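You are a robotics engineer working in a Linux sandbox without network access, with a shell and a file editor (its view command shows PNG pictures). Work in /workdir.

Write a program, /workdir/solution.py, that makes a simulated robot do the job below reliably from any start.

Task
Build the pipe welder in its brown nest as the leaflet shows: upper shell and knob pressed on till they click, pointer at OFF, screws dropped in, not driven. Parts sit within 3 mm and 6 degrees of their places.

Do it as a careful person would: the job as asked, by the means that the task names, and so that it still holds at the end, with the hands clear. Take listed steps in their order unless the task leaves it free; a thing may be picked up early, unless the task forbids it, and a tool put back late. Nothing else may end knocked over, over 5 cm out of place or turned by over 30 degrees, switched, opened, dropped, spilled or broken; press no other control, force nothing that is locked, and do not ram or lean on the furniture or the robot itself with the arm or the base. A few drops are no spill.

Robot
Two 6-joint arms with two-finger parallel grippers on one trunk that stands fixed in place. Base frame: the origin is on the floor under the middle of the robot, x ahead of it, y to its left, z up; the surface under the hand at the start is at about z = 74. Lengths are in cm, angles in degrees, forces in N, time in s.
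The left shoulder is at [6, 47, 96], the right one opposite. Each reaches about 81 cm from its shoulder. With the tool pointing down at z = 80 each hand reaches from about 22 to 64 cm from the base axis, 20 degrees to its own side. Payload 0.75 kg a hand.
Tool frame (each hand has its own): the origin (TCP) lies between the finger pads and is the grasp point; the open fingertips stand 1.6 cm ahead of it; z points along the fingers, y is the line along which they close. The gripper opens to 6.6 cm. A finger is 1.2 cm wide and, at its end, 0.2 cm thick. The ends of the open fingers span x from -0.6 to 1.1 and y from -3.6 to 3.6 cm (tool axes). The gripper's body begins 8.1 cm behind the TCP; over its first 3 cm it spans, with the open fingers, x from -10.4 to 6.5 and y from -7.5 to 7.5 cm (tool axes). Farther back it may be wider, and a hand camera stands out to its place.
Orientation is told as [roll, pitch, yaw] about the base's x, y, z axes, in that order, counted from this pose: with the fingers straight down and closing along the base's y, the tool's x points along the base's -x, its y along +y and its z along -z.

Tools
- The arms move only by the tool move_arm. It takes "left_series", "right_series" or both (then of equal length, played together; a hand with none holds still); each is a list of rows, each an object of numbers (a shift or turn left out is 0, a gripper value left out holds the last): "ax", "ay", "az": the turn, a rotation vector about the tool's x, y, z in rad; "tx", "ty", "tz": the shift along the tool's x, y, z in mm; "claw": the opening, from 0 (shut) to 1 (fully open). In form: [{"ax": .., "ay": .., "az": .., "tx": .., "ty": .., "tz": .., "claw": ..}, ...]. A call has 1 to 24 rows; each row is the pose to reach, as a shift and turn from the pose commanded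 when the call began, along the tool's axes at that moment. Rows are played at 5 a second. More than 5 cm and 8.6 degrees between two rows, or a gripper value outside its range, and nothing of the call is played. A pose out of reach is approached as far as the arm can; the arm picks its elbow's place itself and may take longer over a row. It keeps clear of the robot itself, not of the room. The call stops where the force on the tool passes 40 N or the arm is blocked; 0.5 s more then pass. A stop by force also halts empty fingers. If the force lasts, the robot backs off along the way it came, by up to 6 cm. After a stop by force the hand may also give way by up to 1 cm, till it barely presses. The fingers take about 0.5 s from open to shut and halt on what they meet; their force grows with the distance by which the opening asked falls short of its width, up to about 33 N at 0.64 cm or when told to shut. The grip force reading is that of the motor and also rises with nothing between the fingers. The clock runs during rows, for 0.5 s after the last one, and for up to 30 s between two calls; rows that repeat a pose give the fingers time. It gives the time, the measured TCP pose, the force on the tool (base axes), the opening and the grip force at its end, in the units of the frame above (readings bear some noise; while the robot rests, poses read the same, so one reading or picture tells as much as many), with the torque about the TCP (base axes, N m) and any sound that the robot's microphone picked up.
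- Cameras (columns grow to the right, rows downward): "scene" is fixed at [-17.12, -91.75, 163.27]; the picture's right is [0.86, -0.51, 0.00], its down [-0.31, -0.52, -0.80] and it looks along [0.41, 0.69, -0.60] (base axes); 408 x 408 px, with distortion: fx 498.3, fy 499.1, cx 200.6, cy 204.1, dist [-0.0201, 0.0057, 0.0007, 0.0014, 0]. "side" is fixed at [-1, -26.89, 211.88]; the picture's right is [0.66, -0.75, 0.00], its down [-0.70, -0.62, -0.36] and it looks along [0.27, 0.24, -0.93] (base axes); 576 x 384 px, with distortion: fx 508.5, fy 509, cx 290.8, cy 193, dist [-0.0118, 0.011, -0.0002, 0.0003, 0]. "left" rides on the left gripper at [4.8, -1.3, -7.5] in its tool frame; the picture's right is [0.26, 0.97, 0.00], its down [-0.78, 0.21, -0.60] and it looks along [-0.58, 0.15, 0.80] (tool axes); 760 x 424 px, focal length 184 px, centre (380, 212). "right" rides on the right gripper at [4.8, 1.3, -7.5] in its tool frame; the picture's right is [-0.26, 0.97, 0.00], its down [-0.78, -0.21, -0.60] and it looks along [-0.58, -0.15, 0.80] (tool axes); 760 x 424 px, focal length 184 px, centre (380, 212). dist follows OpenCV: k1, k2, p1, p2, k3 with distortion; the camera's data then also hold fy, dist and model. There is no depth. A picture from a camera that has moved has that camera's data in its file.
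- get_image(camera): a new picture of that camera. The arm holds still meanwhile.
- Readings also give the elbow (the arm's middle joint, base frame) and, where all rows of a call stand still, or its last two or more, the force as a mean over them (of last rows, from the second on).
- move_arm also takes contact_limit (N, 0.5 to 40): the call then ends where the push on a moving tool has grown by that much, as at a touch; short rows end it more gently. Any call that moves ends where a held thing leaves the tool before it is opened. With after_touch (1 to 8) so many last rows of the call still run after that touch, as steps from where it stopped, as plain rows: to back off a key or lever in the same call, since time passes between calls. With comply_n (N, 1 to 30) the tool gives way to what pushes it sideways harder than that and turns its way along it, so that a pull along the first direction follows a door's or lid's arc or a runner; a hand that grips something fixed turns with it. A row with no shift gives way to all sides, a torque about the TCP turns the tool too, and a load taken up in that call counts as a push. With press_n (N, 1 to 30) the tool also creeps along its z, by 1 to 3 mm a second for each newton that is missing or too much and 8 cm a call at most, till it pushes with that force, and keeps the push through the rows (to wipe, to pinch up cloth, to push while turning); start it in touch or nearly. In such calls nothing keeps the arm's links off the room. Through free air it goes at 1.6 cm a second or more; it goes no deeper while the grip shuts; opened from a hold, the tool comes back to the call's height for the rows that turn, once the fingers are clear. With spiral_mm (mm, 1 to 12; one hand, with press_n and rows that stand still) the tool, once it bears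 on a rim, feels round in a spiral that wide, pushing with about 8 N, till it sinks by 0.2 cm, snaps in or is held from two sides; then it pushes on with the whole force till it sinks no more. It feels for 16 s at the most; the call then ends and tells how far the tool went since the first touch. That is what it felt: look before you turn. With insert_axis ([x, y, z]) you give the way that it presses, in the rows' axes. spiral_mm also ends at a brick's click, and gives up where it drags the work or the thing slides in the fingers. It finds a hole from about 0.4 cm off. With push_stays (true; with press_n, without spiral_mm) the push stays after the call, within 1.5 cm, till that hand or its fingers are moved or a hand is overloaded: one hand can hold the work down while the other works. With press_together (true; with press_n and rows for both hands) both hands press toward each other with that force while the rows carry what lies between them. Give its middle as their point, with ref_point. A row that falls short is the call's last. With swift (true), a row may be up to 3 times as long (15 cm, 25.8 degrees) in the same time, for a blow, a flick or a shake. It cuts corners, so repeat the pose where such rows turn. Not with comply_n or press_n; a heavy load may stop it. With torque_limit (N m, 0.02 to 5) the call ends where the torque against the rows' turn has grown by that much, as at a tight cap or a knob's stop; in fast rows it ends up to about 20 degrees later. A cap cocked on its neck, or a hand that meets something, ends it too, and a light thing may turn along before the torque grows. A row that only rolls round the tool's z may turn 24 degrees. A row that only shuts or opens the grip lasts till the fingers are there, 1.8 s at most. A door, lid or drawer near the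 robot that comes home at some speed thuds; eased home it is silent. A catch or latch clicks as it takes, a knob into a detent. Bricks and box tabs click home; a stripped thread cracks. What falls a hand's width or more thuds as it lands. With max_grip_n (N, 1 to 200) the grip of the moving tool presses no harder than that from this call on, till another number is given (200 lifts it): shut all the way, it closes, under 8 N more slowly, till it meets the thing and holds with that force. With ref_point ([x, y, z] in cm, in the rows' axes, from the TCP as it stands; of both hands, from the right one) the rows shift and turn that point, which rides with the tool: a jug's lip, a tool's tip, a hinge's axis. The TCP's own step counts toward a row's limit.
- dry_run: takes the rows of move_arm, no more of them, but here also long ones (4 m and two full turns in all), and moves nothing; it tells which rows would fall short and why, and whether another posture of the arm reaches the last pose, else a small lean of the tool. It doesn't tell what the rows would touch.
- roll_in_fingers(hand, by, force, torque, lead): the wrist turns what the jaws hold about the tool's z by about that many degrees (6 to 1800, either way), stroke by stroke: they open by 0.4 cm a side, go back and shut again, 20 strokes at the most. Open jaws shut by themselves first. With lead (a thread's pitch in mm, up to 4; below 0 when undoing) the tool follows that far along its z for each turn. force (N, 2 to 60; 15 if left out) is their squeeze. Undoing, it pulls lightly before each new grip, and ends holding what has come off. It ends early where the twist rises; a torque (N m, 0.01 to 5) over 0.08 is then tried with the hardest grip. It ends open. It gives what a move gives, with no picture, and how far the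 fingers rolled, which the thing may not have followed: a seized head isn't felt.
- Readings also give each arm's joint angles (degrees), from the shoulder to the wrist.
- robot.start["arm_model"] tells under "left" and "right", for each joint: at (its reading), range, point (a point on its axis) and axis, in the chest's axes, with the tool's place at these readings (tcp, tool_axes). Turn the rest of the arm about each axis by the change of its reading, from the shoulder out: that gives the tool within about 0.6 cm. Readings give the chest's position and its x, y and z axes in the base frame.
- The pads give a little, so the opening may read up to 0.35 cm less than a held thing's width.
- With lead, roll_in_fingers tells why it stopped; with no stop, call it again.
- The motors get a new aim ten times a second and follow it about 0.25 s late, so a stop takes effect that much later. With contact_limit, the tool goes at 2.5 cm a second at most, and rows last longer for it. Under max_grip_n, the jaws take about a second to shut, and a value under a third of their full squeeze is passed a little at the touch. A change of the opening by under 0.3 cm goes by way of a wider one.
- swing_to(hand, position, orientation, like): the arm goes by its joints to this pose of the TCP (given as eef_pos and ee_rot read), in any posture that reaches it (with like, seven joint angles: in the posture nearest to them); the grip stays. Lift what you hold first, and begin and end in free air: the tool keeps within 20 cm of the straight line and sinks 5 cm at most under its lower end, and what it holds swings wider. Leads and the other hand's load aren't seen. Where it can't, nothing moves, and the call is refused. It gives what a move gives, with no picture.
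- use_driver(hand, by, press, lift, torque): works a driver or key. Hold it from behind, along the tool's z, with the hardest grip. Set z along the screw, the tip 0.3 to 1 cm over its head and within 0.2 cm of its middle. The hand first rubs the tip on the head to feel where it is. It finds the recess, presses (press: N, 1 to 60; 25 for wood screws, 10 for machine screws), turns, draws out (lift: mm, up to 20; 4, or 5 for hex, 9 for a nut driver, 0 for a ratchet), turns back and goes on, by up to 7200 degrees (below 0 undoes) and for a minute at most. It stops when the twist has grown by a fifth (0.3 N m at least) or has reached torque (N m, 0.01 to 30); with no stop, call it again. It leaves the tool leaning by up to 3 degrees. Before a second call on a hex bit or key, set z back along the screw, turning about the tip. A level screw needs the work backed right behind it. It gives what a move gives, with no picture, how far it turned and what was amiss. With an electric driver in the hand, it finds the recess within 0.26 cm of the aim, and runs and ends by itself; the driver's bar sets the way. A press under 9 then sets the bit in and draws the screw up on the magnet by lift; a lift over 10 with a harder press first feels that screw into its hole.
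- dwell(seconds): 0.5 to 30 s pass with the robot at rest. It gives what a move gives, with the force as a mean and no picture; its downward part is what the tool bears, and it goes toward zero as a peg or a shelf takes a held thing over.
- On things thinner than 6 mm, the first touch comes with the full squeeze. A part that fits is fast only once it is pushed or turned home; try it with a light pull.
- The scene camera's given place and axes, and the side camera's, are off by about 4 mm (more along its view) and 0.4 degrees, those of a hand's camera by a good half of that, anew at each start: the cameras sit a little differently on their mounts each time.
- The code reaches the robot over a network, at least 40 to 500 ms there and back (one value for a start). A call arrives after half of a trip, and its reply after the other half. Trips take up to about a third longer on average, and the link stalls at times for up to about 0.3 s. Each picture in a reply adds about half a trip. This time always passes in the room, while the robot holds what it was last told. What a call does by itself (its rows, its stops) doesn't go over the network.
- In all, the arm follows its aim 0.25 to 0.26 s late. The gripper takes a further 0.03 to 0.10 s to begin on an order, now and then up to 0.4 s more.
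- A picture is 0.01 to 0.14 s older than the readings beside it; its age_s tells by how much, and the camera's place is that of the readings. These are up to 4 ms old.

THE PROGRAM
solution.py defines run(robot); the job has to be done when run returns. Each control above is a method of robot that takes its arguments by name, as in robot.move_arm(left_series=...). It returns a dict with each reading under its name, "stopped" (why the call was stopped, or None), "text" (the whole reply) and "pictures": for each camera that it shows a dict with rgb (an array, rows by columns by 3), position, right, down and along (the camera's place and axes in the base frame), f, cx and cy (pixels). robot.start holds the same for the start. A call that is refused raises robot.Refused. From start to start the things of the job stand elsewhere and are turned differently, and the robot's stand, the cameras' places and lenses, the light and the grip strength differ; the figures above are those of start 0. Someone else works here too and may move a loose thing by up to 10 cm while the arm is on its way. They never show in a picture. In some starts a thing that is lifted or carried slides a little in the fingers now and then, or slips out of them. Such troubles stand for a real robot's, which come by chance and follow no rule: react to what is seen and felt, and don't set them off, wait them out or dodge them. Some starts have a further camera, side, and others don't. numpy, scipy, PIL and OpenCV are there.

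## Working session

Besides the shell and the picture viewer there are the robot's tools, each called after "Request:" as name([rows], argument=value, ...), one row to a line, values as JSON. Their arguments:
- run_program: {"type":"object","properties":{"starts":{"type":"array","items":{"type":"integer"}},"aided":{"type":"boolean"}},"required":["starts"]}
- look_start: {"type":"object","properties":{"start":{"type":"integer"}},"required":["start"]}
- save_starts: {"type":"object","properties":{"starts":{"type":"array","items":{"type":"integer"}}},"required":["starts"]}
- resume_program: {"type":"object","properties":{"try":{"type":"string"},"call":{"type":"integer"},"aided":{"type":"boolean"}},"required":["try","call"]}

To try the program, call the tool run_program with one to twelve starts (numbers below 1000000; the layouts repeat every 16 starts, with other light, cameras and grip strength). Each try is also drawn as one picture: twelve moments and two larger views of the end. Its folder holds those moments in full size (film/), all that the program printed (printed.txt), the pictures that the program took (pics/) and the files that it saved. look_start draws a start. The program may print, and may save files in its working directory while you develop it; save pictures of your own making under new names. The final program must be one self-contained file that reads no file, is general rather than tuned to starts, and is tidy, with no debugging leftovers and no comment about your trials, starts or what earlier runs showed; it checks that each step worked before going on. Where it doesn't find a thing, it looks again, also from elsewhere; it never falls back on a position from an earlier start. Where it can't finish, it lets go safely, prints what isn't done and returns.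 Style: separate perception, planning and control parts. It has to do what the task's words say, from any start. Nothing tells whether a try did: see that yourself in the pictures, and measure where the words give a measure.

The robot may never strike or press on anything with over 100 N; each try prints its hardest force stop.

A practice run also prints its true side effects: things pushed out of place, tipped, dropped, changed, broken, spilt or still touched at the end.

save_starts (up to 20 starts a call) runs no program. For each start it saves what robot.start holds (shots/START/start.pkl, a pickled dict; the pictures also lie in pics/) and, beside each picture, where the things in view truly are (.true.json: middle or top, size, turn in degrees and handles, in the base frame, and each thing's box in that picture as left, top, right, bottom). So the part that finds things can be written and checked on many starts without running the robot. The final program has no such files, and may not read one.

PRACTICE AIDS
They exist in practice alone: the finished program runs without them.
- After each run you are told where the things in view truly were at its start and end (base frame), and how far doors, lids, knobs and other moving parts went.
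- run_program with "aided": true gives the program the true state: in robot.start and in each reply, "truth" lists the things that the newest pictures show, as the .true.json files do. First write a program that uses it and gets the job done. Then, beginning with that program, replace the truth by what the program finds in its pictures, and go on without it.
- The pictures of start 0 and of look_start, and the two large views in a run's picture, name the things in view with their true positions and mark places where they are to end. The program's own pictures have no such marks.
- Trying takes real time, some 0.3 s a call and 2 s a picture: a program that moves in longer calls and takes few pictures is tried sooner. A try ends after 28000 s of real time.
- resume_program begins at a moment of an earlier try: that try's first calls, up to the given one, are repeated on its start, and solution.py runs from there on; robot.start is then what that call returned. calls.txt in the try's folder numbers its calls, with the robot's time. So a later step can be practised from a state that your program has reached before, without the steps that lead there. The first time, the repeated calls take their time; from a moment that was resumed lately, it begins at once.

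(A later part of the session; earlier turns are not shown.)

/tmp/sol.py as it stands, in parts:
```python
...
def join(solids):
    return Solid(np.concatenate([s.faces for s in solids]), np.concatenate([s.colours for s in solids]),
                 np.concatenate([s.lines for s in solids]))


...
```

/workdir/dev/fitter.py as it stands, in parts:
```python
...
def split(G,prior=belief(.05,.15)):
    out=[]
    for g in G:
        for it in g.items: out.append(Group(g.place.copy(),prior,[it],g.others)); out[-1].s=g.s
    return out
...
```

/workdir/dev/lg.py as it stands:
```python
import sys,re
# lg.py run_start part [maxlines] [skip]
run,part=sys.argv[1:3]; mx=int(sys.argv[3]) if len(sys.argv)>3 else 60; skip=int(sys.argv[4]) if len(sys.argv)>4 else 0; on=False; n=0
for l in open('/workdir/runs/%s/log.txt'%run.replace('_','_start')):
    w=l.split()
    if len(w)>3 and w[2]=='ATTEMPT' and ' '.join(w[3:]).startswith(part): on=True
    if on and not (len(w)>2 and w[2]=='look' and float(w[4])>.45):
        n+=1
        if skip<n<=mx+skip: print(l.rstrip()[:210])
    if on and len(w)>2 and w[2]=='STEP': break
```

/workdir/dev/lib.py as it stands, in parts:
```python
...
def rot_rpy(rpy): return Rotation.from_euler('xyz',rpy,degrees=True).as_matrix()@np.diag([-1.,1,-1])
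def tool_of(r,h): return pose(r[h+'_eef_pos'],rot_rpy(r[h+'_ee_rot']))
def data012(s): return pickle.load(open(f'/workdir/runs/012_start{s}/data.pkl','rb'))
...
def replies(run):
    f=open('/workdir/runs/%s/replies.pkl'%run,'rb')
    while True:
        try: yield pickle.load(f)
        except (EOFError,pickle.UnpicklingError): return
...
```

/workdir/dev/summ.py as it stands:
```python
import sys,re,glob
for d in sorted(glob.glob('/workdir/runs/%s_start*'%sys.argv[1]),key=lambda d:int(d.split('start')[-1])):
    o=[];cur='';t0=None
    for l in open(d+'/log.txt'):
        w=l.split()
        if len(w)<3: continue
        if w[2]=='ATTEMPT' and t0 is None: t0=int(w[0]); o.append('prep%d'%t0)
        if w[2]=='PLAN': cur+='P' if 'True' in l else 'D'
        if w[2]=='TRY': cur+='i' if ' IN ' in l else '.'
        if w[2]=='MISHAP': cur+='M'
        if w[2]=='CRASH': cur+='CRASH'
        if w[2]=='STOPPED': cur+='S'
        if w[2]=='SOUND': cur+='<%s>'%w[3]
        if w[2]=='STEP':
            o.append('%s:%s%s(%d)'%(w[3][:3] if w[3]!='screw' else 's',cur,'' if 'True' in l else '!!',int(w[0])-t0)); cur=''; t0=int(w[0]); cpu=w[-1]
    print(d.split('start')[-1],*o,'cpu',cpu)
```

Request:
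run_program(starts=[18,21,22,23,25,27,30,31], aided=true)

```text
start 18: the program ran to its end; ended at 1879 s after 1136 calls; force stops 1, the hardest at 40 N; side effects: none; picture: runs/025_start18/film.png
truly, at the start (base frame, cm): lower shell middle [30.3, 34.2, 74.9], turned -156.0 degrees; heater unit middle [45.8, 12.2, 75.8], turned 0.0 degrees; green indicator middle [42.7, -26.6, 76.2], turned -90.0 degrees; red indicator middle [42.7, -31.2, 76.2], turned -90.0 degrees; lamp keeper middle [63.0, -34.9, 74.6], turned -105.0 degrees; shaft bush middle [35.9, -23.2, 74.6], turned 17.0 degrees; dial thermostat middle [50.8, -29.1, 76.7], turned 13.0 degrees; terminal block middle [56.3, -20.1, 75.0], turned 28.0 degrees; blue capacitor middle [47.9, -0.7, 75.0], turned -85.0 degrees; rocker switch middle [38.4, -27.8, 74.8], turned -172.0 degrees; mains inlet middle [67.7, -32.4, 74.8], turned -8.0 degrees; mica shield middle [53.4, -38.0, 76.0], turned -90.0 degrees; upper shell middle [28.2, -34.4, 74.9], turned -103.0 degrees; pointer knob middle [47.5, -36.8, 75.4], turned 108.0 degrees; leaflet middle [71.8, -0.3, 87.3], turned -86.0 degrees
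truly, at the end (base frame, cm): lower shell middle [39.2, -11.2, 75.9], turned -90.0 degrees; heater unit middle [42.1, 3.7, 76.9], turned -91.0 degrees; lamp keeper middle [41.9, -7.4, 76.5], turned -93.0 degrees; shaft bush middle [36.3, -6.4, 77.5], turned 36.0 degrees; dial thermostat middle [36.8, -6.3, 77.5], turned -90.0 degrees; terminal block middle [34.3, -25.1, 75.1], turned 90.0 degrees; blue capacitor middle [41.8, -12.5, 76.4], turned 90.0 degrees; mains inlet middle [41.7, -17.8, 77.0], turned -90.0 degrees; mica shield middle [28.1, -23.4, 74.1], turned -1.0 degrees; shell screw middle [44.0, -6.5, 78.2], turned -91.0 degrees; shell screw middle [39.3, -6.1, 78.2], turned -106.0 degrees; shell screw middle [34.2, -5.1, 78.2], turned 177.0 degrees; shell screw middle [34.2, -7.9, 78.2], turned -111.0 degrees; upper shell middle [39.2, -11.2, 77.9], turned -90.0 degrees; pointer knob middle [36.3, -6.3, 79.7], turned -90.0 degrees; black test lead middle [33.7, -57.6, 74.2]
bad ['mica shield', 'terminal block']

start 21: the program ran to its end; ended at 2060 s after 994 calls; force stops 1, the hardest at 40 N; side effects: none; picture: runs/025_start21/film.png
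truly, at the start (base frame, cm): lower shell middle [33.8, 26.1, 74.9], turned -101.0 degrees; heater unit middle [51.0, 22.3, 75.8], turned 10.0 degrees; green indicator middle [47.7, -26.6, 76.2], turned -90.0 degrees; red indicator middle [47.7, -31.2, 76.2], turned -90.0 degrees; lamp keeper middle [29.6, -16.1, 74.6], turned -95.0 degrees; shaft bush middle [55.4, -27.9, 75.2], turned -151.0 degrees; dial thermostat middle [31.3, -9.9, 76.1], turned -55.0 degrees; terminal block middle [51.6, -25.3, 75.6], turned 110.0 degrees; blue capacitor middle [53.4, -35.1, 75.6], turned 43.0 degrees; rocker switch middle [36.9, -42.8, 74.8], turned 31.0 degrees; mains inlet middle [49.1, -34.9, 75.4], turned -10.0 degrees; mica shield middle [58.4, -38.0, 76.0], turned -90.0 degrees; upper shell middle [32.7, -31.6, 74.9], turned -95.0 degrees; pointer knob middle [54.9, -44.3, 74.8], turned 65.0 degrees; leaflet middle [74.7, -0.1, 87.3], turned -83.0 degrees
truly, at the end (base frame, cm): lower shell middle [44.3, -9.7, 76.6], turned -91.0 degrees; heater unit middle [45.1, 3.0, 76.8], turned 150.0 degrees; red indicator middle [46.5, -5.8, 76.9], turned -75.0 degrees; lamp keeper middle [47.2, -5.9, 76.8], turned -91.0 degrees; shaft bush middle [41.8, -4.9, 78.5], turned -113.0 degrees; dial thermostat middle [42.3, -4.8, 78.5], turned -91.0 degrees; terminal block middle [47.1, -9.2, 76.7], turned 89.0 degrees; blue capacitor middle [47.1, -11.0, 76.6], turned 89.0 degrees; rocker switch middle [48.6, -13.2, 77.0], turned -1.0 degrees; mains inlet middle [46.9, -16.4, 77.2], turned -91.0 degrees; mica shield middle [47.2, -3.9, 77.2], turned -91.0 degrees; shell screw middle [57.7, 4.0, 75.7], turned -90.0 degrees; shell screw middle [57.7, 0.5, 75.7], turned -90.0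 degrees; shell screw middle [57.7, -3.0, 75.7], turned -90.0 degrees; upper shell middle [35.1, -19.3, 74.9], turned 90.0 degrees; pointer knob middle [54.9, -44.3, 74.8], turned 65.0 degrees
bad ['heater unit', 'upper shell']

start 22: the program ran to its end; ended at 1531 s after 775 calls; force stops 0; side effects: none; picture: runs/025_start22/film.png
truly, at the start (base frame, cm): lower shell middle [31.3, 42.9, 74.9], turned 2.0 degrees; heater unit middle [54.7, 29.3, 75.8], turned 83.0 degrees; green indicator middle [42.7, -26.6, 76.2], turned -90.0 degrees; red indicator middle [42.7, -31.2, 76.2], turned -90.0 degrees; lamp keeper middle [50.4, -18.8, 74.6], turned 121.0 degrees; shaft bush middle [62.0, -29.9, 74.6], turned 126.0 degrees; dial thermostat middle [56.7, -18.9, 76.1], turned 59.0 degrees; terminal block middle [46.5, -29.4, 75.6], turned -26.0 degrees; blue capacitor middle [25.9, -22.7, 75.0], turned -132.0 degrees; rocker switch middle [43.2, -23.4, 75.2], turned -30.0 degrees; mains inlet middle [60.8, -34.4, 74.8], turned 5.0 degrees; mica shield middle [53.4, -38.0, 76.0], turned -90.0 degrees; upper shell middle [28.5, -33.3, 74.9], turned -87.0 degrees; pointer knob middle [33.3, -44.3, 74.8], turned -159.0 degrees; leaflet middle [70.6, -2.9, 87.3], turned -89.0 degrees
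truly, at the end (base frame, cm): lower shell middle [39.2, -11.2, 75.9], turned -90.0 degrees; heater unit middle [42.1, 3.6, 76.9], turned -90.0 degrees; green indicator middle [42.7, -7.4, 76.5], turned -93.0 degrees; red indicator middle [41.4, -7.3, 76.5], turned -61.0 degrees; lamp keeper middle [42.0, -7.4, 76.5], turned 85.0 degrees; shaft bush middle [36.4, -6.2, 77.5], turned -98.0 degrees; dial thermostat middle [36.9, -6.3, 77.5], turned -90.0 degrees; terminal block middle [41.9, -10.7, 76.4], turned -91.0 degrees; blue capacitor middle [41.9, -12.5, 76.4], turned -90.0 degrees; rocker switch middle [43.5, -14.5, 77.3], turned 0.0 degrees; mains inlet middle [41.7, -17.9, 77.0], turned -90.0 degrees; mica shield middle [42.1, -5.4, 76.8], turned -90.0 degrees; shell screw middle [52.7, 4.0, 75.7], turned -90.0 degrees; shell screw middle [52.7, 0.5, 75.7], turned -90.0 degrees; shell screw middle [52.7, -10.0, 75.7], turned -90.0 degrees; upper shell middle [39.2, -11.2, 78.2], turned -90.0 degrees
bad ['rocker switch', 'upper shell']

start 23: the program ran to its end; ended at 1471 s after 893 calls; force stops 0; side effects: none; picture: runs/025_start23/film.png
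truly, at the start (base frame, cm): lower shell middle [32.3, 33.8, 74.9], turned -86.0 degrees; heater unit middle [54.5, 36.6, 75.9], turned 124.0 degrees; green indicator middle [47.7, -21.6, 76.2], turned -90.0 degrees; red indicator middle [47.7, -26.2, 76.2], turned -90.0 degrees; lamp keeper middle [31.1, -14.1, 74.6], turned 85.0 degrees; shaft bush middle [66.6, -35.8, 74.6], turned -168.0 degrees; dial thermostat middle [58.3, -14.0, 76.1], turned -2.0 degrees; terminal block middle [53.1, -37.1, 75.6], turned 117.0 degrees; blue capacitor middle [50.5, -32.0, 75.6], turned -141.0 degrees; rocker switch middle [28.7, -10.0, 74.8], turned -15.0 degrees; mains inlet middle [57.9, -29.7, 75.4], turned 157.0 degrees; mica shield middle [58.4, -33.0, 76.0], turned -90.0 degrees; upper shell middle [33.9, -27.6, 74.9], turned -85.0 degrees; pointer knob middle [43.6, -34.3, 75.1], turned -125.0 degrees; black test lead middle [38.7, -52.6, 74.2]; black test plug middle [52.1, -50.0, 74.6], turned -90.0 degrees
truly, at the end (base frame, cm): lower shell middle [44.2, -6.2, 75.9], turned -90.0 degrees; heater unit middle [46.9, 8.8, 76.9], turned -90.0 degrees; lamp keeper middle [47.0, -2.3, 76.5], turned -95.0 degrees; shaft bush middle [41.4, -1.3, 77.5], turned -127.0 degrees; dial thermostat middle [41.9, -1.3, 77.5], turned -90.0 degrees; terminal block middle [46.9, -5.6, 76.4], turned -90.0 degrees; rocker switch middle [48.3, -9.6, 77.0], turned -1.0 degrees; mains inlet middle [46.7, -12.8, 77.0], turned -90.0 degrees; mica shield middle [47.0, -0.3, 76.8], turned -90.0 degrees; shell screw middle [49.1, -1.6, 78.2], turned -105.0 degrees; shell screw middle [44.3, -1.1, 78.2], turned -60.0 degrees; shell screw middle [39.3, 0.1, 78.2], turned -61.0 degrees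; upper shell middle [44.2, -6.2, 77.9], turned -90.0 degrees; pointer knob middle [41.4, -1.3, 79.7], turned -90.0 degrees; black test lead middle [38.7, -52.6, 74.2]; green test lead middle [38.7, -63.4, 74.2]
bad []

start 25: the program ran to its end; ended at 731 s after 359 calls; force stops 0; side effects: none; picture: runs/025_start25/film.png
truly, at the start (base frame, cm): lower shell middle [25.8, 23.3, 74.9], turned 98.0 degrees; heater unit middle [44.0, 20.0, 75.8], turned 6.0 degrees; green indicator middle [37.7, -31.6, 76.2], turned -90.0 degrees; red indicator middle [37.7, -36.2, 76.2], turned -90.0 degrees; lamp keeper middle [57.3, -37.2, 74.6], turned -140.0 degrees; shaft bush middle [53.4, -47.0, 74.6], turned 39.0 degrees; dial thermostat middle [22.2, -26.3, 76.1], turned 34.0 degrees; terminal block middle [33.5, -44.1, 75.0], turned -177.0 degrees; blue capacitor middle [45.4, -39.0, 75.6], turned 99.0 degrees; rocker switch middle [41.0, -33.5, 75.4], turned 146.0 degrees; mains inlet middle [44.4, -22.4, 74.8], turned 168.0 degrees; mica shield middle [48.4, -43.0, 76.0], turned -90.0 degrees; shell screw middle [47.7, -1.0, 75.7], turned -90.0 degrees; shell screw middle [47.7, -4.5, 75.7], turned -90.0 degrees; shell screw middle [47.7, -8.0, 75.7], turned -90.0 degrees; upper shell middle [23.4, -40.3, 74.9], turned -101.0 degrees
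truly, at the end (base frame, cm): lower shell middle [34.2, -16.1, 75.9], turned -90.0 degrees; heater unit middle [44.0, 20.0, 75.8], turned 6.0 degrees; green indicator middle [37.7, -12.3, 76.5], turned -105.0 degrees; red indicator middle [36.3, -12.2, 76.5], turned -60.0 degrees; lamp keeper middle [57.3, -37.2, 74.6], turned -140.0 degrees; shaft bush middle [53.4, -47.0, 74.6], turned 39.0 degrees; dial thermostat middle [22.2, -26.3, 76.1], turned 34.0 degrees; terminal block middle [33.5, -44.1, 75.0], turned -177.0 degrees; blue capacitor middle [45.4, -39.0, 75.6], turned 99.0 degrees; rocker switch middle [41.0, -33.5, 75.4], turned 146.0 degrees; mains inlet middle [44.4, -22.4, 74.8], turned 168.0 degrees; mica shield middle [37.0, -10.3, 76.8], turned -91.0 degrees; upper shell middle [23.4, -40.3, 74.9], turned -101.0 degrees; pointer knob middle [34.8, -49.0, 75.1], turned -22.0 degrees; black test lead middle [28.7, -62.6, 74.2]; black test plug middle [42.1, -60.0, 74.6], turned -90.0 degrees
bad ['lamp keeper', 'dial thermostat', 'shaft bush']

start 27: the program ran to its end; ended at 1324 s after 784 calls; force stops 0; side effects: none; picture: runs/025_start27/film.png
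truly, at the start (base frame, cm): lower shell middle [30.6, 24.2, 74.9], turned -100.0 degrees; heater unit middle [43.5, 15.0, 76.4], turned 93.0 degrees; green indicator middle [42.7, -31.6, 76.2], turned -90.0 degrees; red indicator middle [42.7, -36.2, 76.2], turned -90.0 degrees; lamp keeper middle [57.6, -47.4, 75.0], turned -89.0 degrees; shaft bush middle [51.0, -19.3, 74.6], turned 139.0 degrees; dial thermostat middle [27.5, -5.8, 76.1], turned 127.0 degrees; terminal block middle [56.6, -36.8, 75.6], turned 118.0 degrees; blue capacitor middle [38.7, -46.2, 75.3], turned 97.0 degrees; rocker switch middle [55.2, -20.1, 74.8], turned 100.0 degrees; mains inlet middle [30.6, -30.1, 74.8], turned 29.0 degrees; mica shield middle [53.4, -43.0, 76.0], turned -90.0 degrees; shell screw middle [52.7, -1.0, 75.7], turned -90.0 degrees; upper shell middle [29.6, -40.4, 74.9], turned -91.0 degrees; pointer knob middle [38.5, -40.6, 75.1], turned -119.0 degrees; black test plug middle [47.1, -60.0, 74.6], turned -90.0 degrees
truly, at the end (base frame, cm): lower shell middle [39.2, -16.3, 75.9], turned -90.0 degrees; heater unit middle [42.0, -1.4, 76.9], turned -90.0 degrees; lamp keeper middle [42.0, -12.4, 76.5], turned -94.0 degrees; dial thermostat middle [36.9, -11.3, 77.5], turned -90.0 degrees; terminal block middle [41.9, -15.7, 76.4], turned -89.0 degrees; blue capacitor middle [41.9, -17.5, 76.4], turned 90.0 degrees; rocker switch middle [43.4, -19.6, 77.0], turned 0.0 degrees; mains inlet middle [41.7, -22.9, 77.0], turned -90.0 degrees; mica shield middle [42.0, -10.4, 76.8], turned -91.0 degrees; upper shell middle [39.2, -16.3, 77.9], turned -90.0 degrees; pointer knob middle [36.4, -11.3, 79.7], turned -89.0 degrees; black test lead middle [33.7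, -62.6, 74.2]; black test plug middle [47.1, -60.0, 74.6], turned -90.0 degrees; black test plug middle [47.1, -65.2, 74.6], turned -90.0 degrees; green test lead middle [33.7, -73.4, 74.2]; green test plug middle [47.1, -70.8, 74.6], turned -90.0 degrees
bad ['screw 3']

start 30: the program ran to its end; ended at 1379 s after 880 calls; force stops 0; side effects: none; picture: runs/025_start30/film.png
truly, at the start (base frame, cm): lower shell middle [32.1, 30.4, 74.9], turned -65.0 degrees; heater unit middle [48.0, 28.2, 76.2], turned -69.0 degrees; lamp keeper middle [23.0, -15.8, 74.6], turned -85.0 degrees; shaft bush middle [39.7, -29.6, 75.2], turned -84.0 degrees; dial thermostat middle [44.2, -45.5, 76.1], turned -66.0 degrees; terminal block middle [56.1, -21.3, 75.0], turned 73.0 degrees; blue capacitor middle [52.7, -16.9, 75.0], turned -31.0 degrees; rocker switch middle [28.5, -14.2, 74.8], turned 149.0 degrees; mains inlet middle [22.5, -21.1, 74.8], turned 10.0 degrees; mica shield middle [53.4, -38.0, 76.0], turned -90.0 degrees; upper shell middle [30.2, -35.2, 74.9], turned -88.0 degrees; pointer knob middle [52.7, -42.1, 75.4], turned -23.0 degrees; leaflet middle [71.1, 0.3, 87.3], turned -97.0 degrees
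truly, at the end (base frame, cm): lower shell middle [39.2, -11.2, 75.9], turned -90.0 degrees; heater unit middle [42.0, 3.6, 76.9], turned -90.0 degrees; lamp keeper middle [42.0, -7.4, 76.5], turned 86.0 degrees; dial thermostat middle [36.9, -6.3, 77.5], turned -90.0 degrees; terminal block middle [41.9, -10.6, 76.4], turned -90.0 degrees; blue capacitor middle [41.8, -12.5, 76.4], turned -90.0 degrees; rocker switch middle [43.4, -14.6, 77.0], turned 0.0 degrees; mains inlet middle [41.7, -17.8, 77.0], turned -90.0 degrees; mica shield middle [42.0, -5.4, 76.8], turned -90.0 degrees; shell screw middle [29.0, -4.6, 74.2], turned 52.0 degrees; upper shell middle [39.2, -11.3, 77.9], turned -90.0 degrees; pointer knob middle [36.4, -6.3, 79.7], turned -90.0 degrees; black test lead middle [33.7, -57.6, 74.2]; black test plug middle [47.1, -55.0, 74.6], turned -90.0 degrees; black test plug middle [47.1, -60.2, 74.6], turned -90.0 degrees; green test lead middle [33.7, -68.4, 74.2]
bad ['screw 1', 'screw 3']

start 31: the program ran to its end; ended at 1810 s after 1069 calls; force stops 0; side effects: none; picture: runs/025_start31/film.png
truly, at the start (base frame, cm): lower shell middle [33.5, 28.4, 74.9], turned -77.0 degrees; heater unit middle [54.8, 29.2, 76.0], turned 164.0 degrees; green indicator middle [47.7, -21.6, 76.2], turned -90.0 degrees; red indicator middle [47.7, -26.2, 76.2], turned -90.0 degrees; lamp keeper middle [66.4, -33.3, 74.6], turned -67.0 degrees; shaft bush middle [58.8, -23.6, 75.2], turned -59.0 degrees; dial thermostat middle [56.0, -11.8, 76.1], turned -13.0 degrees; terminal block middle [68.9, -26.1, 75.0], turned -83.0 degrees; blue capacitor middle [29.6, 4.1, 75.0], turned -106.0 degrees; rocker switch middle [30.8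, -2.7, 74.8], turned 149.0 degrees; mains inlet middle [27.5, -15.5, 74.8], turned -67.0 degrees; mica shield middle [58.4, -33.0, 76.0], turned -90.0 degrees; upper shell middle [34.9, -30.6, 74.9], turned 105.0 degrees; pointer knob middle [49.2, -34.2, 75.4], turned -5.0 degrees
truly, at the end (base frame, cm): lower shell middle [44.2, -6.2, 75.9], turned -90.0 degrees; heater unit middle [47.1, 8.7, 76.9], turned -91.0 degrees; lamp keeper middle [47.0, -2.3, 76.5], turned -93.0 degrees; shaft bush middle [41.4, -1.2, 77.5], turned -66.0 degrees; dial thermostat middle [41.9, -1.2, 77.5], turned -90.0 degrees; terminal block middle [46.9, -5.6, 76.4], turned -90.0 degrees; blue capacitor middle [46.9, -7.5, 76.4], turned -90.0 degrees; rocker switch middle [48.3, -9.6, 77.0], turned -1.0 degrees; mains inlet middle [46.7, -12.8, 77.0], turned -90.0 degrees; mica shield middle [47.0, -0.4, 76.8], turned -90.0 degrees; shell screw middle [44.3, -1.0, 78.2], turned -106.0 degrees; shell screw middle [39.3, 0.0, 78.2], turned -60.0 degrees; upper shell middle [44.2, -6.2, 77.9], turned -90.0 degrees; pointer knob middle [41.4, -1.2, 79.7], turned -90.0 degrees; black test lead middle [38.7, -52.6, 74.2]; green test lead middle [38.7, -63.4, 74.2]
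bad ['green indicator']
```

```bash
cd /workdir; python dev/summ.py 025; grep -h -E "CRASH|STOPPED" runs/025_start*/log.txt | cut -c1-200; for s in 18 21 22 23 25 27 30 31; do echo $s $(grep MISHAP runs/025_start$s/log.txt | cut -d' ' -f2,4- | sed 's/the //g' | tr '\n' ';' | cut -c1-900); done
```

```text
18 prep80 low:Pi(78) red:Pi(37) gre:Pi(36) lam:Pi(51) mic:P..........MDMDMDDD!!(336) dia:Pi(58) sha:Pi(47) ter:PMDDDDD!!(249) blu:P.....i(106) roc:Pii.ii(110) mai:P..........MPi(217) hea:Pi(50) upp:Pi<snap>(100) poi:PMPi<snap>(74) s:P..i(58) s:P.i(44) s:Pi(38) s:PSMSMPi(57) s:P..i(48) cpu 134.53
21 prep98 low:DPi(135) red:Pi(36) gre:Pi(39) lam:P.i(70) mic:P.i(59) dia:Pi(60) sha:Pi(53) ter:P.i(74) blu:P..i(97) roc:Pi(56) mai:PSMSMP..i(152) hea:P.iPSMP..MP.MPMPM!!(370) upp:P.....MP....MP....MP....MP...MP...M!!(734) cpu 150.47
22 prep97 low:Pi(82) red:Pi(45) gre:Pi(38) lam:PSMSMPSMPSMP.i(161) mic:P...i(82) dia:Pi(67) sha:Pi(59) ter:P.i(66) blu:Pi..i(92) roc:Pi.i!!(198) mai:Pi(64) hea:PiPMPMPi(204) upp:PMPiPiPiPiPi!!(270) cpu 137.20
23 prep79 low:Pi(78) red:Pi(34) gre:Pi(32) lam:PMPSMPSMSMPi(153) mic:P...i(66) dia:P.i(63) sha:Pi(49) ter:Pi(55) blu:P.i(68) roc:P....i.....MPi(222) mai:P.i(55) hea:P.iPi(112) upp:Pi<snap>(49) poi:PSMDDPi<snap>(156) s:Pi(39) s:P.i(36) s:P.i(41) s:P.i(48) s:Pi(32) cpu 134.93
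25 prep84 low:DPi(119) red:Pi(34) gre:Pi(30) lam:!!(214) mic:P.....i(100) dia:!!(50) sha:!!(73) cpu 185.01
27 prep85 low:DPi(128) red:Pi(33) gre:Pi(27) lam:Pi(53) mic:P...i(75) dia:Pi(57) sha:Pi(47) ter:Pi(51) blu:P.i(70) roc:Pi(60) mai:Pi(57) hea:Pi(52) upp:PiiPiPi<snap>(169) poi:Pi<snap>(41) s:Pi(38) s:P....i(78) s:PSM!!(89) s:P....i(73) s:Pi(37) cpu 114.99
30 prep80 low:Pi(78) red:Pi(33) gre:Pi(31) lam:P.i(64) mic:Pi(33) dia:Pi(50) sha:Pi(42) ter:Pi(51) blu:Pi(52) roc:Pi(56) mai:Pi(51) hea:PiiPiP.iP.iPi(274) upp:PMPi<snap>(60) poi:Pi<snap>(46) s:P.iSM<thud>!!(115) s:Pi(44) s:P.iSM!!(114) s:P..i(51) s:Pii(50) cpu 117.88
31 prep85 low:Pi(84) red:Pi(43) gre:Pi!!(115) lam:PSMSMPi(103) mic:P...i(89) dia:P.i(73) sha:Pi(53) ter:P..........MPiPi(292) blu:Pi(48) roc:P.i(62) mai:PSMSMPi(86) hea:PiP.MP.iPi(233) upp:PiPi<snap>(104) poi:Pi<snap>(45) s:P.i(58) s:P.i(44) s:P.....i(93) s:P.i(46) s:P.i(49) cpu 137.28
1780 c1063 STOPPED stopped in row 1 (right hand): the force on the tool passed its limit at 40 N (the readings are from after the 
1781 c1064 STOPPED stopped in row 3 (right hand): the held thing left the tool; the commanded pose is now the measured one 
834 c415 STOPPED stopped in row 1 (right hand): the held thing left the tool; the commanded pose is now the measured one 
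835 c416 STOPPED stopped in row 3 (right hand): the held thing left the tool; the commanded pose is now the measured one 
1042 c524 STOPPED stopped in row 6 (left hand): the force on the tool passed its limit at 40 N (the readings are from after the  
292 c137 STOPPED stopped in row 1 (right hand): the held thing left the tool; the commanded pose is now the measured one 
293 c138 STOPPED stopped in row 2 (right hand): the held thing left the tool; the commanded pose is now the measured one 
321 c149 STOPPED stopped in row 1 (right hand): the held thing left the tool; the commanded pose is now the measured one 
350 c161 STOPPED stopped in row 1 (right hand): the held thing left the tool; the commanded pose is now the measured one 
299 c157 STOPPED stopped in row 1 (right hand): the held thing left the tool; the commanded pose is now the measured one 
323 c168 STOPPED stopped in row 1 (right hand): the held thing left the tool; the commanded pose is now the measured one 
324 c169 STOPPED stopped in row 3 (right hand): the held thing left the tool; the commanded pose is now the measured one 
1134 c668 STOPPED stopped in row 1 (right hand): the held thing left the tool; the commanded pose is now the measured one 
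1136 c656 STOPPED stopped in row 7 (right hand): the held thing left the tool; the commanded pose is now the measured one 
1041 c649 STOPPED stopped in row 3 (left hand): the held thing left the tool; the commanded pose is now the measured one 
1204 c755 STOPPED stopped in row 3 (right hand): the held thing left the tool; the commanded pose is now the measured one 
374 c192 STOPPED stopped in row 1 (right hand): the held thing left the tool; the commanded pose is now the measured one 
375 c193 STOPPED stopped in row 4 (right hand): the held thing left the tool; the commanded pose is now the measured one 
1074 c589 STOPPED stopped in row 1 (right hand): the held thing left the tool; the commanded pose is now the measured one 
1075 c590 STOPPED stopped in row 5 (right hand): the held thing left the tool; the commanded pose is now the measured one 
18 c239 mica shield doesn't go in ;c264 fingers missed mica shield ;c280 fingers missed mica shield ;c426 fingers missed terminal block ;c768 mains inlet doesn't go in ;c926 fingers missed pointer knob ;c1063 stopped in row 1 (right hand): force on tool passed its limit at 40 N (readings are from after stop); commanded pose is now measured one ;c1064 stopped in row 3 (right hand): held thing left tool; commanded pose is now measured one ;
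21 c415 stopped in row 1 (right hand): held thing left tool; commanded pose is now measured one ;c416 stopped in row 3 (right hand): held thing left tool; commanded pose is now measured one ;c524 stopped in row 6 (left hand): force on tool passed its limit at 40 N (readings are from after stop); commanded pose is now measured one ;c567 heater unit has turned in fingers ;c600 heater unit has turned in fingers ;c624 heater unit has turned in fingers ;c646 heater unit has turned in fingers ;c714 upper shell has turned in fingers ;c773 upper shell has turned in fingers ;c832 upper shell has turned in fingers ;c891 upper shell has turned in fingers ;c937 upper shell has turned in fingers ;c985 upper shell has turned in fingers ;
22 c137 stopped in row 1 (right hand): held thing left tool; commanded pose is now measured one ;c138 stopped in row 2 (right hand): held thing left tool; commanded pose is now measured one ;c149 stopped in row 1 (right hand): held thing left tool; commanded pose is now measured one ;c161 stopped in row 1 (right hand): held thing left tool; commanded pose is now measured one ;c576 fingers missed heater unit ;c592 fingers missed heater unit ;c633 upper shell isn't where it was ;
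23 c133 lamp keeper isn't where it was ;c157 stopped in row 1 (right hand): held thing left tool; commanded pose is now measured one ;c168 stopped in row 1 (right hand): held thing left tool; commanded pose is now measured one ;c169 stopped in row 3 (right hand): held thing left tool; commanded pose is now measured one ;c476 rocker switch doesn't go in ;c668 stopped in row 1 (right hand): held thing left tool; commanded pose is now measured one ;
25
27 c656 stopped in row 7 (right hand): held thing left tool; commanded pose is now measured one ;
30 c567 upper shell isn't where it was ;c649 stopped in row 3 (left hand): held thing left tool; commanded pose is now measured one ;c755 stopped in row 3 (right hand): held thing left tool; commanded pose is now measured one ;
31 c192 stopped in row 1 (right hand): held thing left tool; commanded pose is now measured one ;c193 stopped in row 4 (right hand): held thing left tool; commanded pose is now measured one ;c442 terminal block doesn't go in ;c589 stopped in row 1 (right hand): held thing left tool; commanded pose is now measured one ;c590 stopped in row 5 (right hand): held thing left tool; commanded pose is now measured one ;c684 heater unit has turned in fingers ;
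```

```bash
cd /workdir; python dev/lg.py 025_22 lamp 34 | grep -v -E "shows|ATTEMPT" | cut -c1-150; cat dev/rd.py dev/pv.py; python dev/rd.py 025_22 132 139 lamp
```

```text
272 c130 close lamp keeper sc 2.9 q 0.78 sup 0.67 [0.0 0.2 -0.0|0.0 0.0 0.2] lean 0 #30
272 c130 PLAN lamp keeper right 1.20 0 0 True 0.52
281 c132 measure lamp keeper 0.62 125 [-0.1 -0.2 -0.0|-0.0 -0.0 -0.1] #31
292 c137 STOPPED stopped in row 1 (right hand): the held thing left the tool; the commanded pose is now the measured one
292 c137 MISHAP stopped in row 1 (right hand): the held thing left the tool; the commanded pose is now the measured one
293 c138 STOPPED stopped in row 2 (right hand): the held thing left the tool; the commanded pose is now the measured one
293 c138 MISHAP stopped in row 2 (right hand): the held thing left the tool; the commanded pose is now the measured one
306 c144 close lamp keeper sc 2.7 q 0.78 sup 0.66 [2.8 1.6 0.0|0.1 0.0 -0.2] lean 0 #32
306 c144 PLAN lamp keeper right 1.20 0 0 True 0.51
314 c146 measure lamp keeper 0.62 124 [0.1 -0.2 -0.0|-0.1 -0.0 -0.0] #33
321 c149 STOPPED stopped in row 1 (right hand): the held thing left the tool; the commanded pose is now the measured one
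321 c149 MISHAP stopped in row 1 (right hand): the held thing left the tool; the commanded pose is now the measured one
333 c155 close lamp keeper sc 2.6 q 0.79 sup 0.67 [3.9 3.6 0.0|0.1 0.0 -0.1] lean 0 #34
333 c155 PLAN lamp keeper right 1.20 0 0 True 0.52
341 c157 look right 0.43 599 [0.2 -0.1 0.1|0.0 -0.0 -0.0]
341 c157 measure lamp keeper 0.61 125 [0.1 -0.2 -0.0|-0.1 -0.1 -0.3] #35
350 c161 STOPPED stopped in row 1 (right hand): the held thing left the tool; the commanded pose is now the measured one
350 c161 MISHAP stopped in row 1 (right hand): the held thing left the tool; the commanded pose is now the measured one
363 c167 close lamp keeper sc 2.6 q 0.79 sup 0.68 [4.3 2.4 0.0|0.0 0.1 -0.1] lean 0 #36
363 c167 PLAN lamp keeper right 1.20 0 0 True 0.53
370 c169 measure lamp keeper 0.62 125 [0.3 -0.2 -0.0|-0.1 -0.1 -0.1] #37
382 c175 grip lamp keeper [0.16 0.13 0.15] 1.08 28.20 2.70
384 c177 held lamp keeper 0.50 74 [-0.3 -0.0 0.0|0.0 0.4 -0.0]  #38
388 c179 measure lower shell 0.56 1207 [0.2 0.2 0.0|0.0 0.0 0.2] #39
388 c179 held lamp keeper 0.46 74 [-0.0 0.0 0.1|0.0 0.5 -0.0]  #40
from lib import *
# rd.py run c0 c1 names... : readings + truth
run=sys.argv[1].replace('_','_start'); s=int(run.split('start')[1]); St=inverse(station_pose(s)); n=-1; h='right'
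for k,kw,o in replies(run):
    if o is None: continue
    n+=1
    if n>int(sys.argv[3]): break
    if n<int(sys.argv[2]): continue
    if k=='move_arm': h='left' if 'left_series' in kw else 'right'; rows=kw[h+'_series']; d='%dr claw=%s'%(len(rows),'%.2f'%(6.6*rows[-1]['claw']) if 'claw' in rows[-1] else '-')
    else: d=k
    t=o.get('truth') or []; t=t['things'] if isinstance(t,dict) else t
    print(n,d,*([apply(St,apply(tool_of(o,h),TIP)).round(2),'gap',o[h+'_finger_gap'],o[h+'_grip_force'],'F',o[h+'_contact_force']] if h+'_finger_gap' in o else []),*['%s %s y%d t%d'%(x['name'][:4],apply(St,x['centre']).round(2),wrap(x['yaw']+90),x['tilt']) for x in t if x['name'].startswith(tuple(sys.argv[4:]))])
from lib import *
# pv.py run_start call [call...] : pictures of the calls (next get_image at/after), optional -c x0 x1 y0 y1 scale
args=sys.argv[1:]; box=None
if '-c' in args:
    i=args.index('-c'); box=[int(a) for a in args[i+1:i+5]]; S=float(args[i+5]); args=args[:i]
ims=[]; want={}
for a in args:
    if '_' in a: run=a.replace('_','_start'); want[run]=[]
    else: want[run].append(int(a))
for run,cs in want.items():
    n=-1; cs=sorted(cs)
    for k,kw,o in replies(run):
        if o is None: continue
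        n+=1
        if cs and n>=cs[0] and k=='get_image':
            im=o['pictures'][kw['camera']]['rgb']
            if box: im=cv2.resize(im[box[2]:box[3],box[0]:box[1]],None,fx=S,fy=S,interpolation=cv2.INTER_CUBIC)
            ims.append(label(im.copy(),'%s c%d'%(run[9:],n))); cs.pop(0)
        if not cs: break
save(tile(ims,max(1,min(len(ims),1560//ims[0].shape[1]))))
132 get_image lamp [15.8 11.2  0.6] y-149 t0
133 6r claw=2.10 [15.53 11.24  0.5 ] gap 2.13 0.0 F [-6.0, -4.0, 2.4] lamp [15.8 11.2  0.6] y-149 t0
134 6r claw=2.10 [15.75 11.15  0.64] gap 2.13 0.0 F [-4.6, -3.8, 1.9] lamp [15.8 11.2  0.6] y-149 t0
135 6r claw=2.10 [15.78 11.18  0.64] gap 2.13 0.0 F [-3.8, -2.3, 1.9] lamp [15.8 11.2  0.6] y-149 t0
136 6r claw=2.10 [15.88 11.08  0.39] gap 2.13 0.1 F [-4.9, -3.7, 2.8] lamp [15.8 11.2  0.6] y-149 t0
137 1r claw=1.10 [15.75 11.14  0.33] gap 1.19 2.6 F [-1.7, -0.2, -0.1] lamp [15.7 11.3  0.6] y-149 t0
138 9r claw=- [15.71 11.26  0.71] gap 1.19 1.3 F [0.4, -0.5, 1.2] lamp [15.7 11.3  0.6] y-150 t0
139 9r claw=- [15.45 11.58  7.81] gap 1.11 0.2 F [1.4, 0.7, -3.5] lamp [15.6 11.4  0.6] y-150 t0
```

```bash
cd /workdir/dev; cat > t_ride.py <<'EOF'
from lib import *
for run in sys.argv[1:]:
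  O={}
  for d in sorted(glob.glob('/workdir/runs/%s_start*'%run)):
    G={int(l.split()[1][1:]):' '.join(l.split('[')[0].split()[3:]) for l in open(d+'/log.txt') if ' grip ' in l}
    rep=[];T={}
    for k,kw,o in replies(d.split('/')[-1]):
        if o is None: continue
        t=o.get('truth') or []; t=t['things'] if isinstance(t,dict) else t
        if k=='get_image': T={x['name']:x for x in t}
        h='left' if 'left_series' in kw else 'right'; rep.append((k,o.get(h+'_eef_pos'),T))
    for c,n in G.items():
        if c+2<len(rep) and n in rep[c][2] and n in rep[c+2][2] and rep[c+2][0]=='get_image' and rep[c][2][n]['tilt']<3:
            O.setdefault(n,[]).append(rep[c+2][2][n]['centre'][2]-rep[c][2][n]['centre'][2]-(rep[c+1][1][2]-rep[c][1][2]))
  for n,a in O.items(): print(run,n,len(a),'mean %.2f max %.2f'%(np.mean(a),np.max(a)))
EOF
python t_ride.py 024 025 | sort -k2,3 | grep -v indic; cd ..; python dev/lg.py 025_25 lamp 30 | cut -c1-170; grep -E "found" runs/025_start25/log.txt | head -14 | cut -c1-150
```

```text
024 blue capacitor 14 mean -0.00 max 0.15
025 blue capacitor 6 mean 0.02 max 0.05
024 dial thermostat 8 mean 0.03 max 0.10
025 dial thermostat 7 mean 0.01 max 0.09
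024 heater unit 17 mean 0.07 max 0.15
025 heater unit 11 mean 0.03 max 0.17
024 lamp keeper 8 mean 0.11 max 0.29
025 lamp keeper 6 mean 0.02 max 0.08
024 lower shell 14 mean 0.05 max 0.14
025 lower shell 11 mean 0.03 max 0.11
024 mains inlet 5 mean 0.09 max 0.20
025 mains inlet 8 mean -0.00 max 0.13
024 mica shield 9 mean 0.02 max 0.07
025 mica shield 8 mean 0.02 max 0.08
024 pointer knob 6 mean -0.03 max 0.12
025 pointer knob 1 mean 0.00 max 0.00
024 rocker switch 9 mean 0.12 max 0.41
025 rocker switch 7 mean 0.00 max 0.14
024 shaft bush 7 mean 0.15 max 0.36
025 shaft bush 7 mean 0.03 max 0.10
024 terminal block 12 mean 0.04 max 0.12
025 terminal block 7 mean 0.01 max 0.08
024 upper shell 22 mean 0.05 max 0.15
025 upper shell 13 mean 0.03 max 0.10
267 c143 ATTEMPT lamp keeper 0
276 c147 close pointer knob sc 1.7 q 0.57 sup 0.39 [351.0 -487.4 743.3|16.6 4.1 -23.8] lean 17 #29
299 c157 found upper shell sc 27.8 q 0.84 sup 0.57 [32.29 -10.82 0.96] yaw -101 lean 0 #30
299 c157 found terminal block sc 1.6 q 0.38 sup 0.63 [35.98 -0.29 1.09] yaw -6 lean 112 #31
299 c157 found blue capacitor sc 1.8 q 0.82 sup 0.65 [30.99 11.24 1.58] yaw 100 lean 0 #32
299 c157 found pointer knob sc 1.9 q 0.67 sup 0.39 [40.94 0.60 1.09] yaw -33 lean 13 #33
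359 c191 look right 0.42 26 [0.0 0.0 0.0|0.0 0.0 0.0]
359 c191 found upper shell sc 43.4 q 0.75 sup 0.58 [32.26 -10.82 0.94] yaw -101 lean 0 #34
359 c191 found lamp keeper sc 0.7 q 0.70 sup 0.20 [40.76 0.65 0.85] yaw 119 lean 19 #35
359 c191 found blue capacitor sc 1.8 q 0.83 sup 0.71 [31.00 11.22 1.59] yaw 99 lean 0 #36
359 c191 found rocker switch sc 2.1 q 0.67 sup 0.59 [25.50 6.77 1.35] yaw 146 lean 0 #37
359 c191 found mains inlet sc 1.7 q 0.75 sup 0.50 [14.43 10.21 0.75] yaw 167 lean 0 #38
389 c195 close pointer knob sc 1.7 q 0.57 sup 0.41 [-0.1 -0.1 0.1|3.8 -0.0 8.9] lean 17 #39
449 c229 look right 0.37 46 [0.0 0.0 0.0|0.0 0.0 0.0]
449 c229 found heater unit sc 48.3 q 0.60 sup 0.72 [-27.99 9.78 1.80] yaw 6 lean 0 #40
449 c229 found upper shell sc 42.4 q 0.75 sup 0.57 [32.26 -10.82 0.94] yaw -101 lean 0 #41
449 c229 found lamp keeper sc 0.6 q 0.46 sup 0.25 [14.40 10.31 0.60] yaw 163 lean 0 #42
449 c229 found blue capacitor sc 1.8 q 0.83 sup 0.70 [30.99 11.22 1.59] yaw 99 lean 0 #43
449 c229 found rocker switch sc 2.0 q 0.67 sup 0.58 [25.50 6.76 1.36] yaw 147 lean 0 #44
449 c229 found mains inlet sc 0.7 q 0.72 sup 0.18 [40.83 0.54 1.07] yaw -85 lean 28 #45
481 c233 close mains inlet sc 2.4 q 0.77 sup 0.63 [97.6 260.3 -4.1|-24.1 21.6 -104.9] lean 0 #46
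481 c233 TRUTH lamp keeper [24.92 20.24 -1.87] yaw -50 tilt 0
481 c233 STEP lamp keeper False cpu 135.17
84 c52 found lower shell sc 40.5 q 0.80 sup 0.59 [-31.26 -8.48 0.98] yaw 98 lean 0 #1
84 c52 found upper shell sc 36.3 q 0.77 sup 0.53 [32.24 -10.83 0.94] yaw -101 lean 0 #2
84 c52 found lamp keeper sc 0.7 q 0.66 sup 0.23 [40.83 0.60 0.85] yaw 123 lean 89 #3
84 c52 found blue capacitor sc 1.9 q 0.84 sup 0.71 [31.00 11.22 1.59] yaw 99 lean 0 #4
84 c52 found rocker switch sc 2.1 q 0.67 sup 0.60 [25.50 6.77 1.35] yaw 145 lean 0 #5
84 c52 found mains inlet sc 1.8 q 0.77 sup 0.50 [14.43 10.21 0.75] yaw 169 lean 0 #6
299 c157 found upper shell sc 27.8 q 0.84 sup 0.57 [32.29 -10.82 0.96] yaw -101 lean 0 #30
299 c157 found terminal block sc 1.6 q 0.38 sup 0.63 [35.98 -0.29 1.09] yaw -6 lean 112 #31
299 c157 found blue capacitor sc 1.8 q 0.82 sup 0.65 [30.99 11.24 1.58] yaw 100 lean 0 #32
299 c157 found pointer knob sc 1.9 q 0.67 sup 0.39 [40.94 0.60 1.09] yaw -33 lean 13 #33
359 c191 found upper shell sc 43.4 q 0.75 sup 0.58 [32.26 -10.82 0.94] yaw -101 lean 0 #34
359 c191 found lamp keeper sc 0.7 q 0.70 sup 0.20 [40.76 0.65 0.85] yaw 119 lean 19 #35
359 c191 found blue capacitor sc 1.8 q 0.83 sup 0.71 [31.00 11.22 1.59] yaw 99 lean 0 #36
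359 c191 found rocker switch sc 2.1 q 0.67 sup 0.59 [25.50 6.77 1.35] yaw 146 lean 0 #37
```

```bash
cd /workdir; head -26 runs/025_start25/log.txt | cut -c1-100; cd dev; python pv.py 025_25 20 30 34 38 42 46; grep -n "def find_leaflet" -A22 ../src/*.py | cut -d- -f3-
```

```text
7 c5 look left 0.63 570 [-0.1 -0.0 -0.0|0.0 -0.0 0.0] 
10 c7 look left 0.73 762 [-0.0 0.0 0.0|-0.0 0.0 0.0] 
14 c9 look left 0.69 516 [-0.0 -0.1 0.1|-0.0 -0.0 0.0] 
20 c11 look left 0.80 654 [-0.1 0.0 0.0|-0.0 -0.0 0.0] 
25 c13 look left 0.76 634 [-0.0 -0.1 0.1|-0.0 -0.0 -0.0] 
27 c15 look left 0.78 552 [0.1 0.1 -0.1|-0.0 -0.0 0.0] 
30 c17 look left 0.75 439 [0.1 0.1 -0.1|0.0 -0.0 0.0] 
32 c19 look left 0.50 181 [-0.0 0.1 -0.0|0.0 -0.0 -0.0] 
35 c21 look left 0.59 397 [0.3 0.0 -0.1|0.0 -0.0 0.0] 
37 c23 look left 0.65 599 [0.2 -0.0 -0.0|-0.0 -0.0 -0.0] 
44 c26 look right 0.62 641 [0.2 0.1 0.1|-0.0 0.1 -0.0] 
48 c28 look right 0.68 451 [-0.0 -0.1 0.1|0.0 -0.0 -0.0] 
53 c30 look right 0.72 676 [0.0 -0.0 -0.0|0.0 0.0 0.0] 
55 c32 look right 0.73 603 [-0.1 0.0 0.0|0.0 0.0 0.0] 
61 c34 look right 0.73 644 [0.0 0.0 0.1|-0.0 -0.0 -0.0] 
64 c36 look right 0.74 692 [0.1 -0.0 -0.0|0.0 0.0 0.0] 
66 c38 look right 0.72 268 [0.0 -0.0 -0.0|0.0 0.0 -0.0] 
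69 c40 look right 0.76 475 [0.0 0.1 0.0|0.0 0.0 -0.0] 
71 c42 look right 0.75 714 [0.0 -0.0 -0.1|0.0 -0.0 0.0] 
74 c44 look right 0.64 789 [0.1 -0.1 -0.0|-0.0 -0.0 -0.0] 
77 c46 look right 0.65 543 [0.3 -0.0 -0.1|0.0 0.0 0.0] 
80 c48 look right 0.80 468 [0.1 0.0 -0.0|0.0 -0.0 0.0] 
82 c50 look right 0.75 516 [0.1 -0.0 -0.0|-0.0 -0.0 -0.0] 
84 c52 look right 0.38 38 [0.0 0.0 0.0|0.0 0.0 0.0] 
84 c52 found lower shell sc 40.5 q 0.80 sup 0.59 [-31.26 -8.48 0.98] yaw 98 lean 0 #1
84 c52 found upper shell sc 36.3 q 0.77 sup 0.53 [32.24 -10.83 0.94] yaw -101 lean 0 #2
../src/da_station.py:28:def find_leaflet(views, station):
    """The pose of the leaflet behind the station, from its bright rim in some views."""
    rim = [((x, 0.3), (x, -0.9)) for x in np.linspace(-19, 19, 12)]
    rim += [((side * 20.6, y), (side * 22.0, y)) for side in (-1, 1) for y in (1, 3, 5, 8)]
    rim = apply(turn("x", LEAFLET_SLOPE), np.concatenate([rim, np.zeros((len(rim), 2, 1))], 2))

    def best(xs, ys, yaws):
        places = np.array([station @ flat_pose(x, y, 0, yaw) for x, y, yaw in itertools.product(xs, ys, yaws)])
        points = np.einsum("pij,nkj->pnki", places[:, :3, :3], rim) + places[:, None, None, :3, 3]
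        total, count = 0.0, 1.0
        for view in views:
            pixels = view.project(points)
            seen = (view.usable(pixels) & (view.local(points)[..., 2] > 3)).all(2)
            levels = np.log(view.colours(pixels).min(3) + 20)
            total, count = total + seen * np.clip(4 * (levels[..., 0] - levels[..., 1]), -1, 1), count + seen
        return inverse(station) @ places[(total / count).mean(1).argmax()]

    rough = best(np.arange(-14, 8.1, 1.1), np.arange(17, 30, 0.8), np.arange(-21, 22, 3))
    steps = np.linspace(-1, 1, 7)
    return station @ best(rough[0, 3] + 1.2 * steps, rough[1, 3] + 0.9 * steps, yaw_of(rough) + 3 * steps)
```

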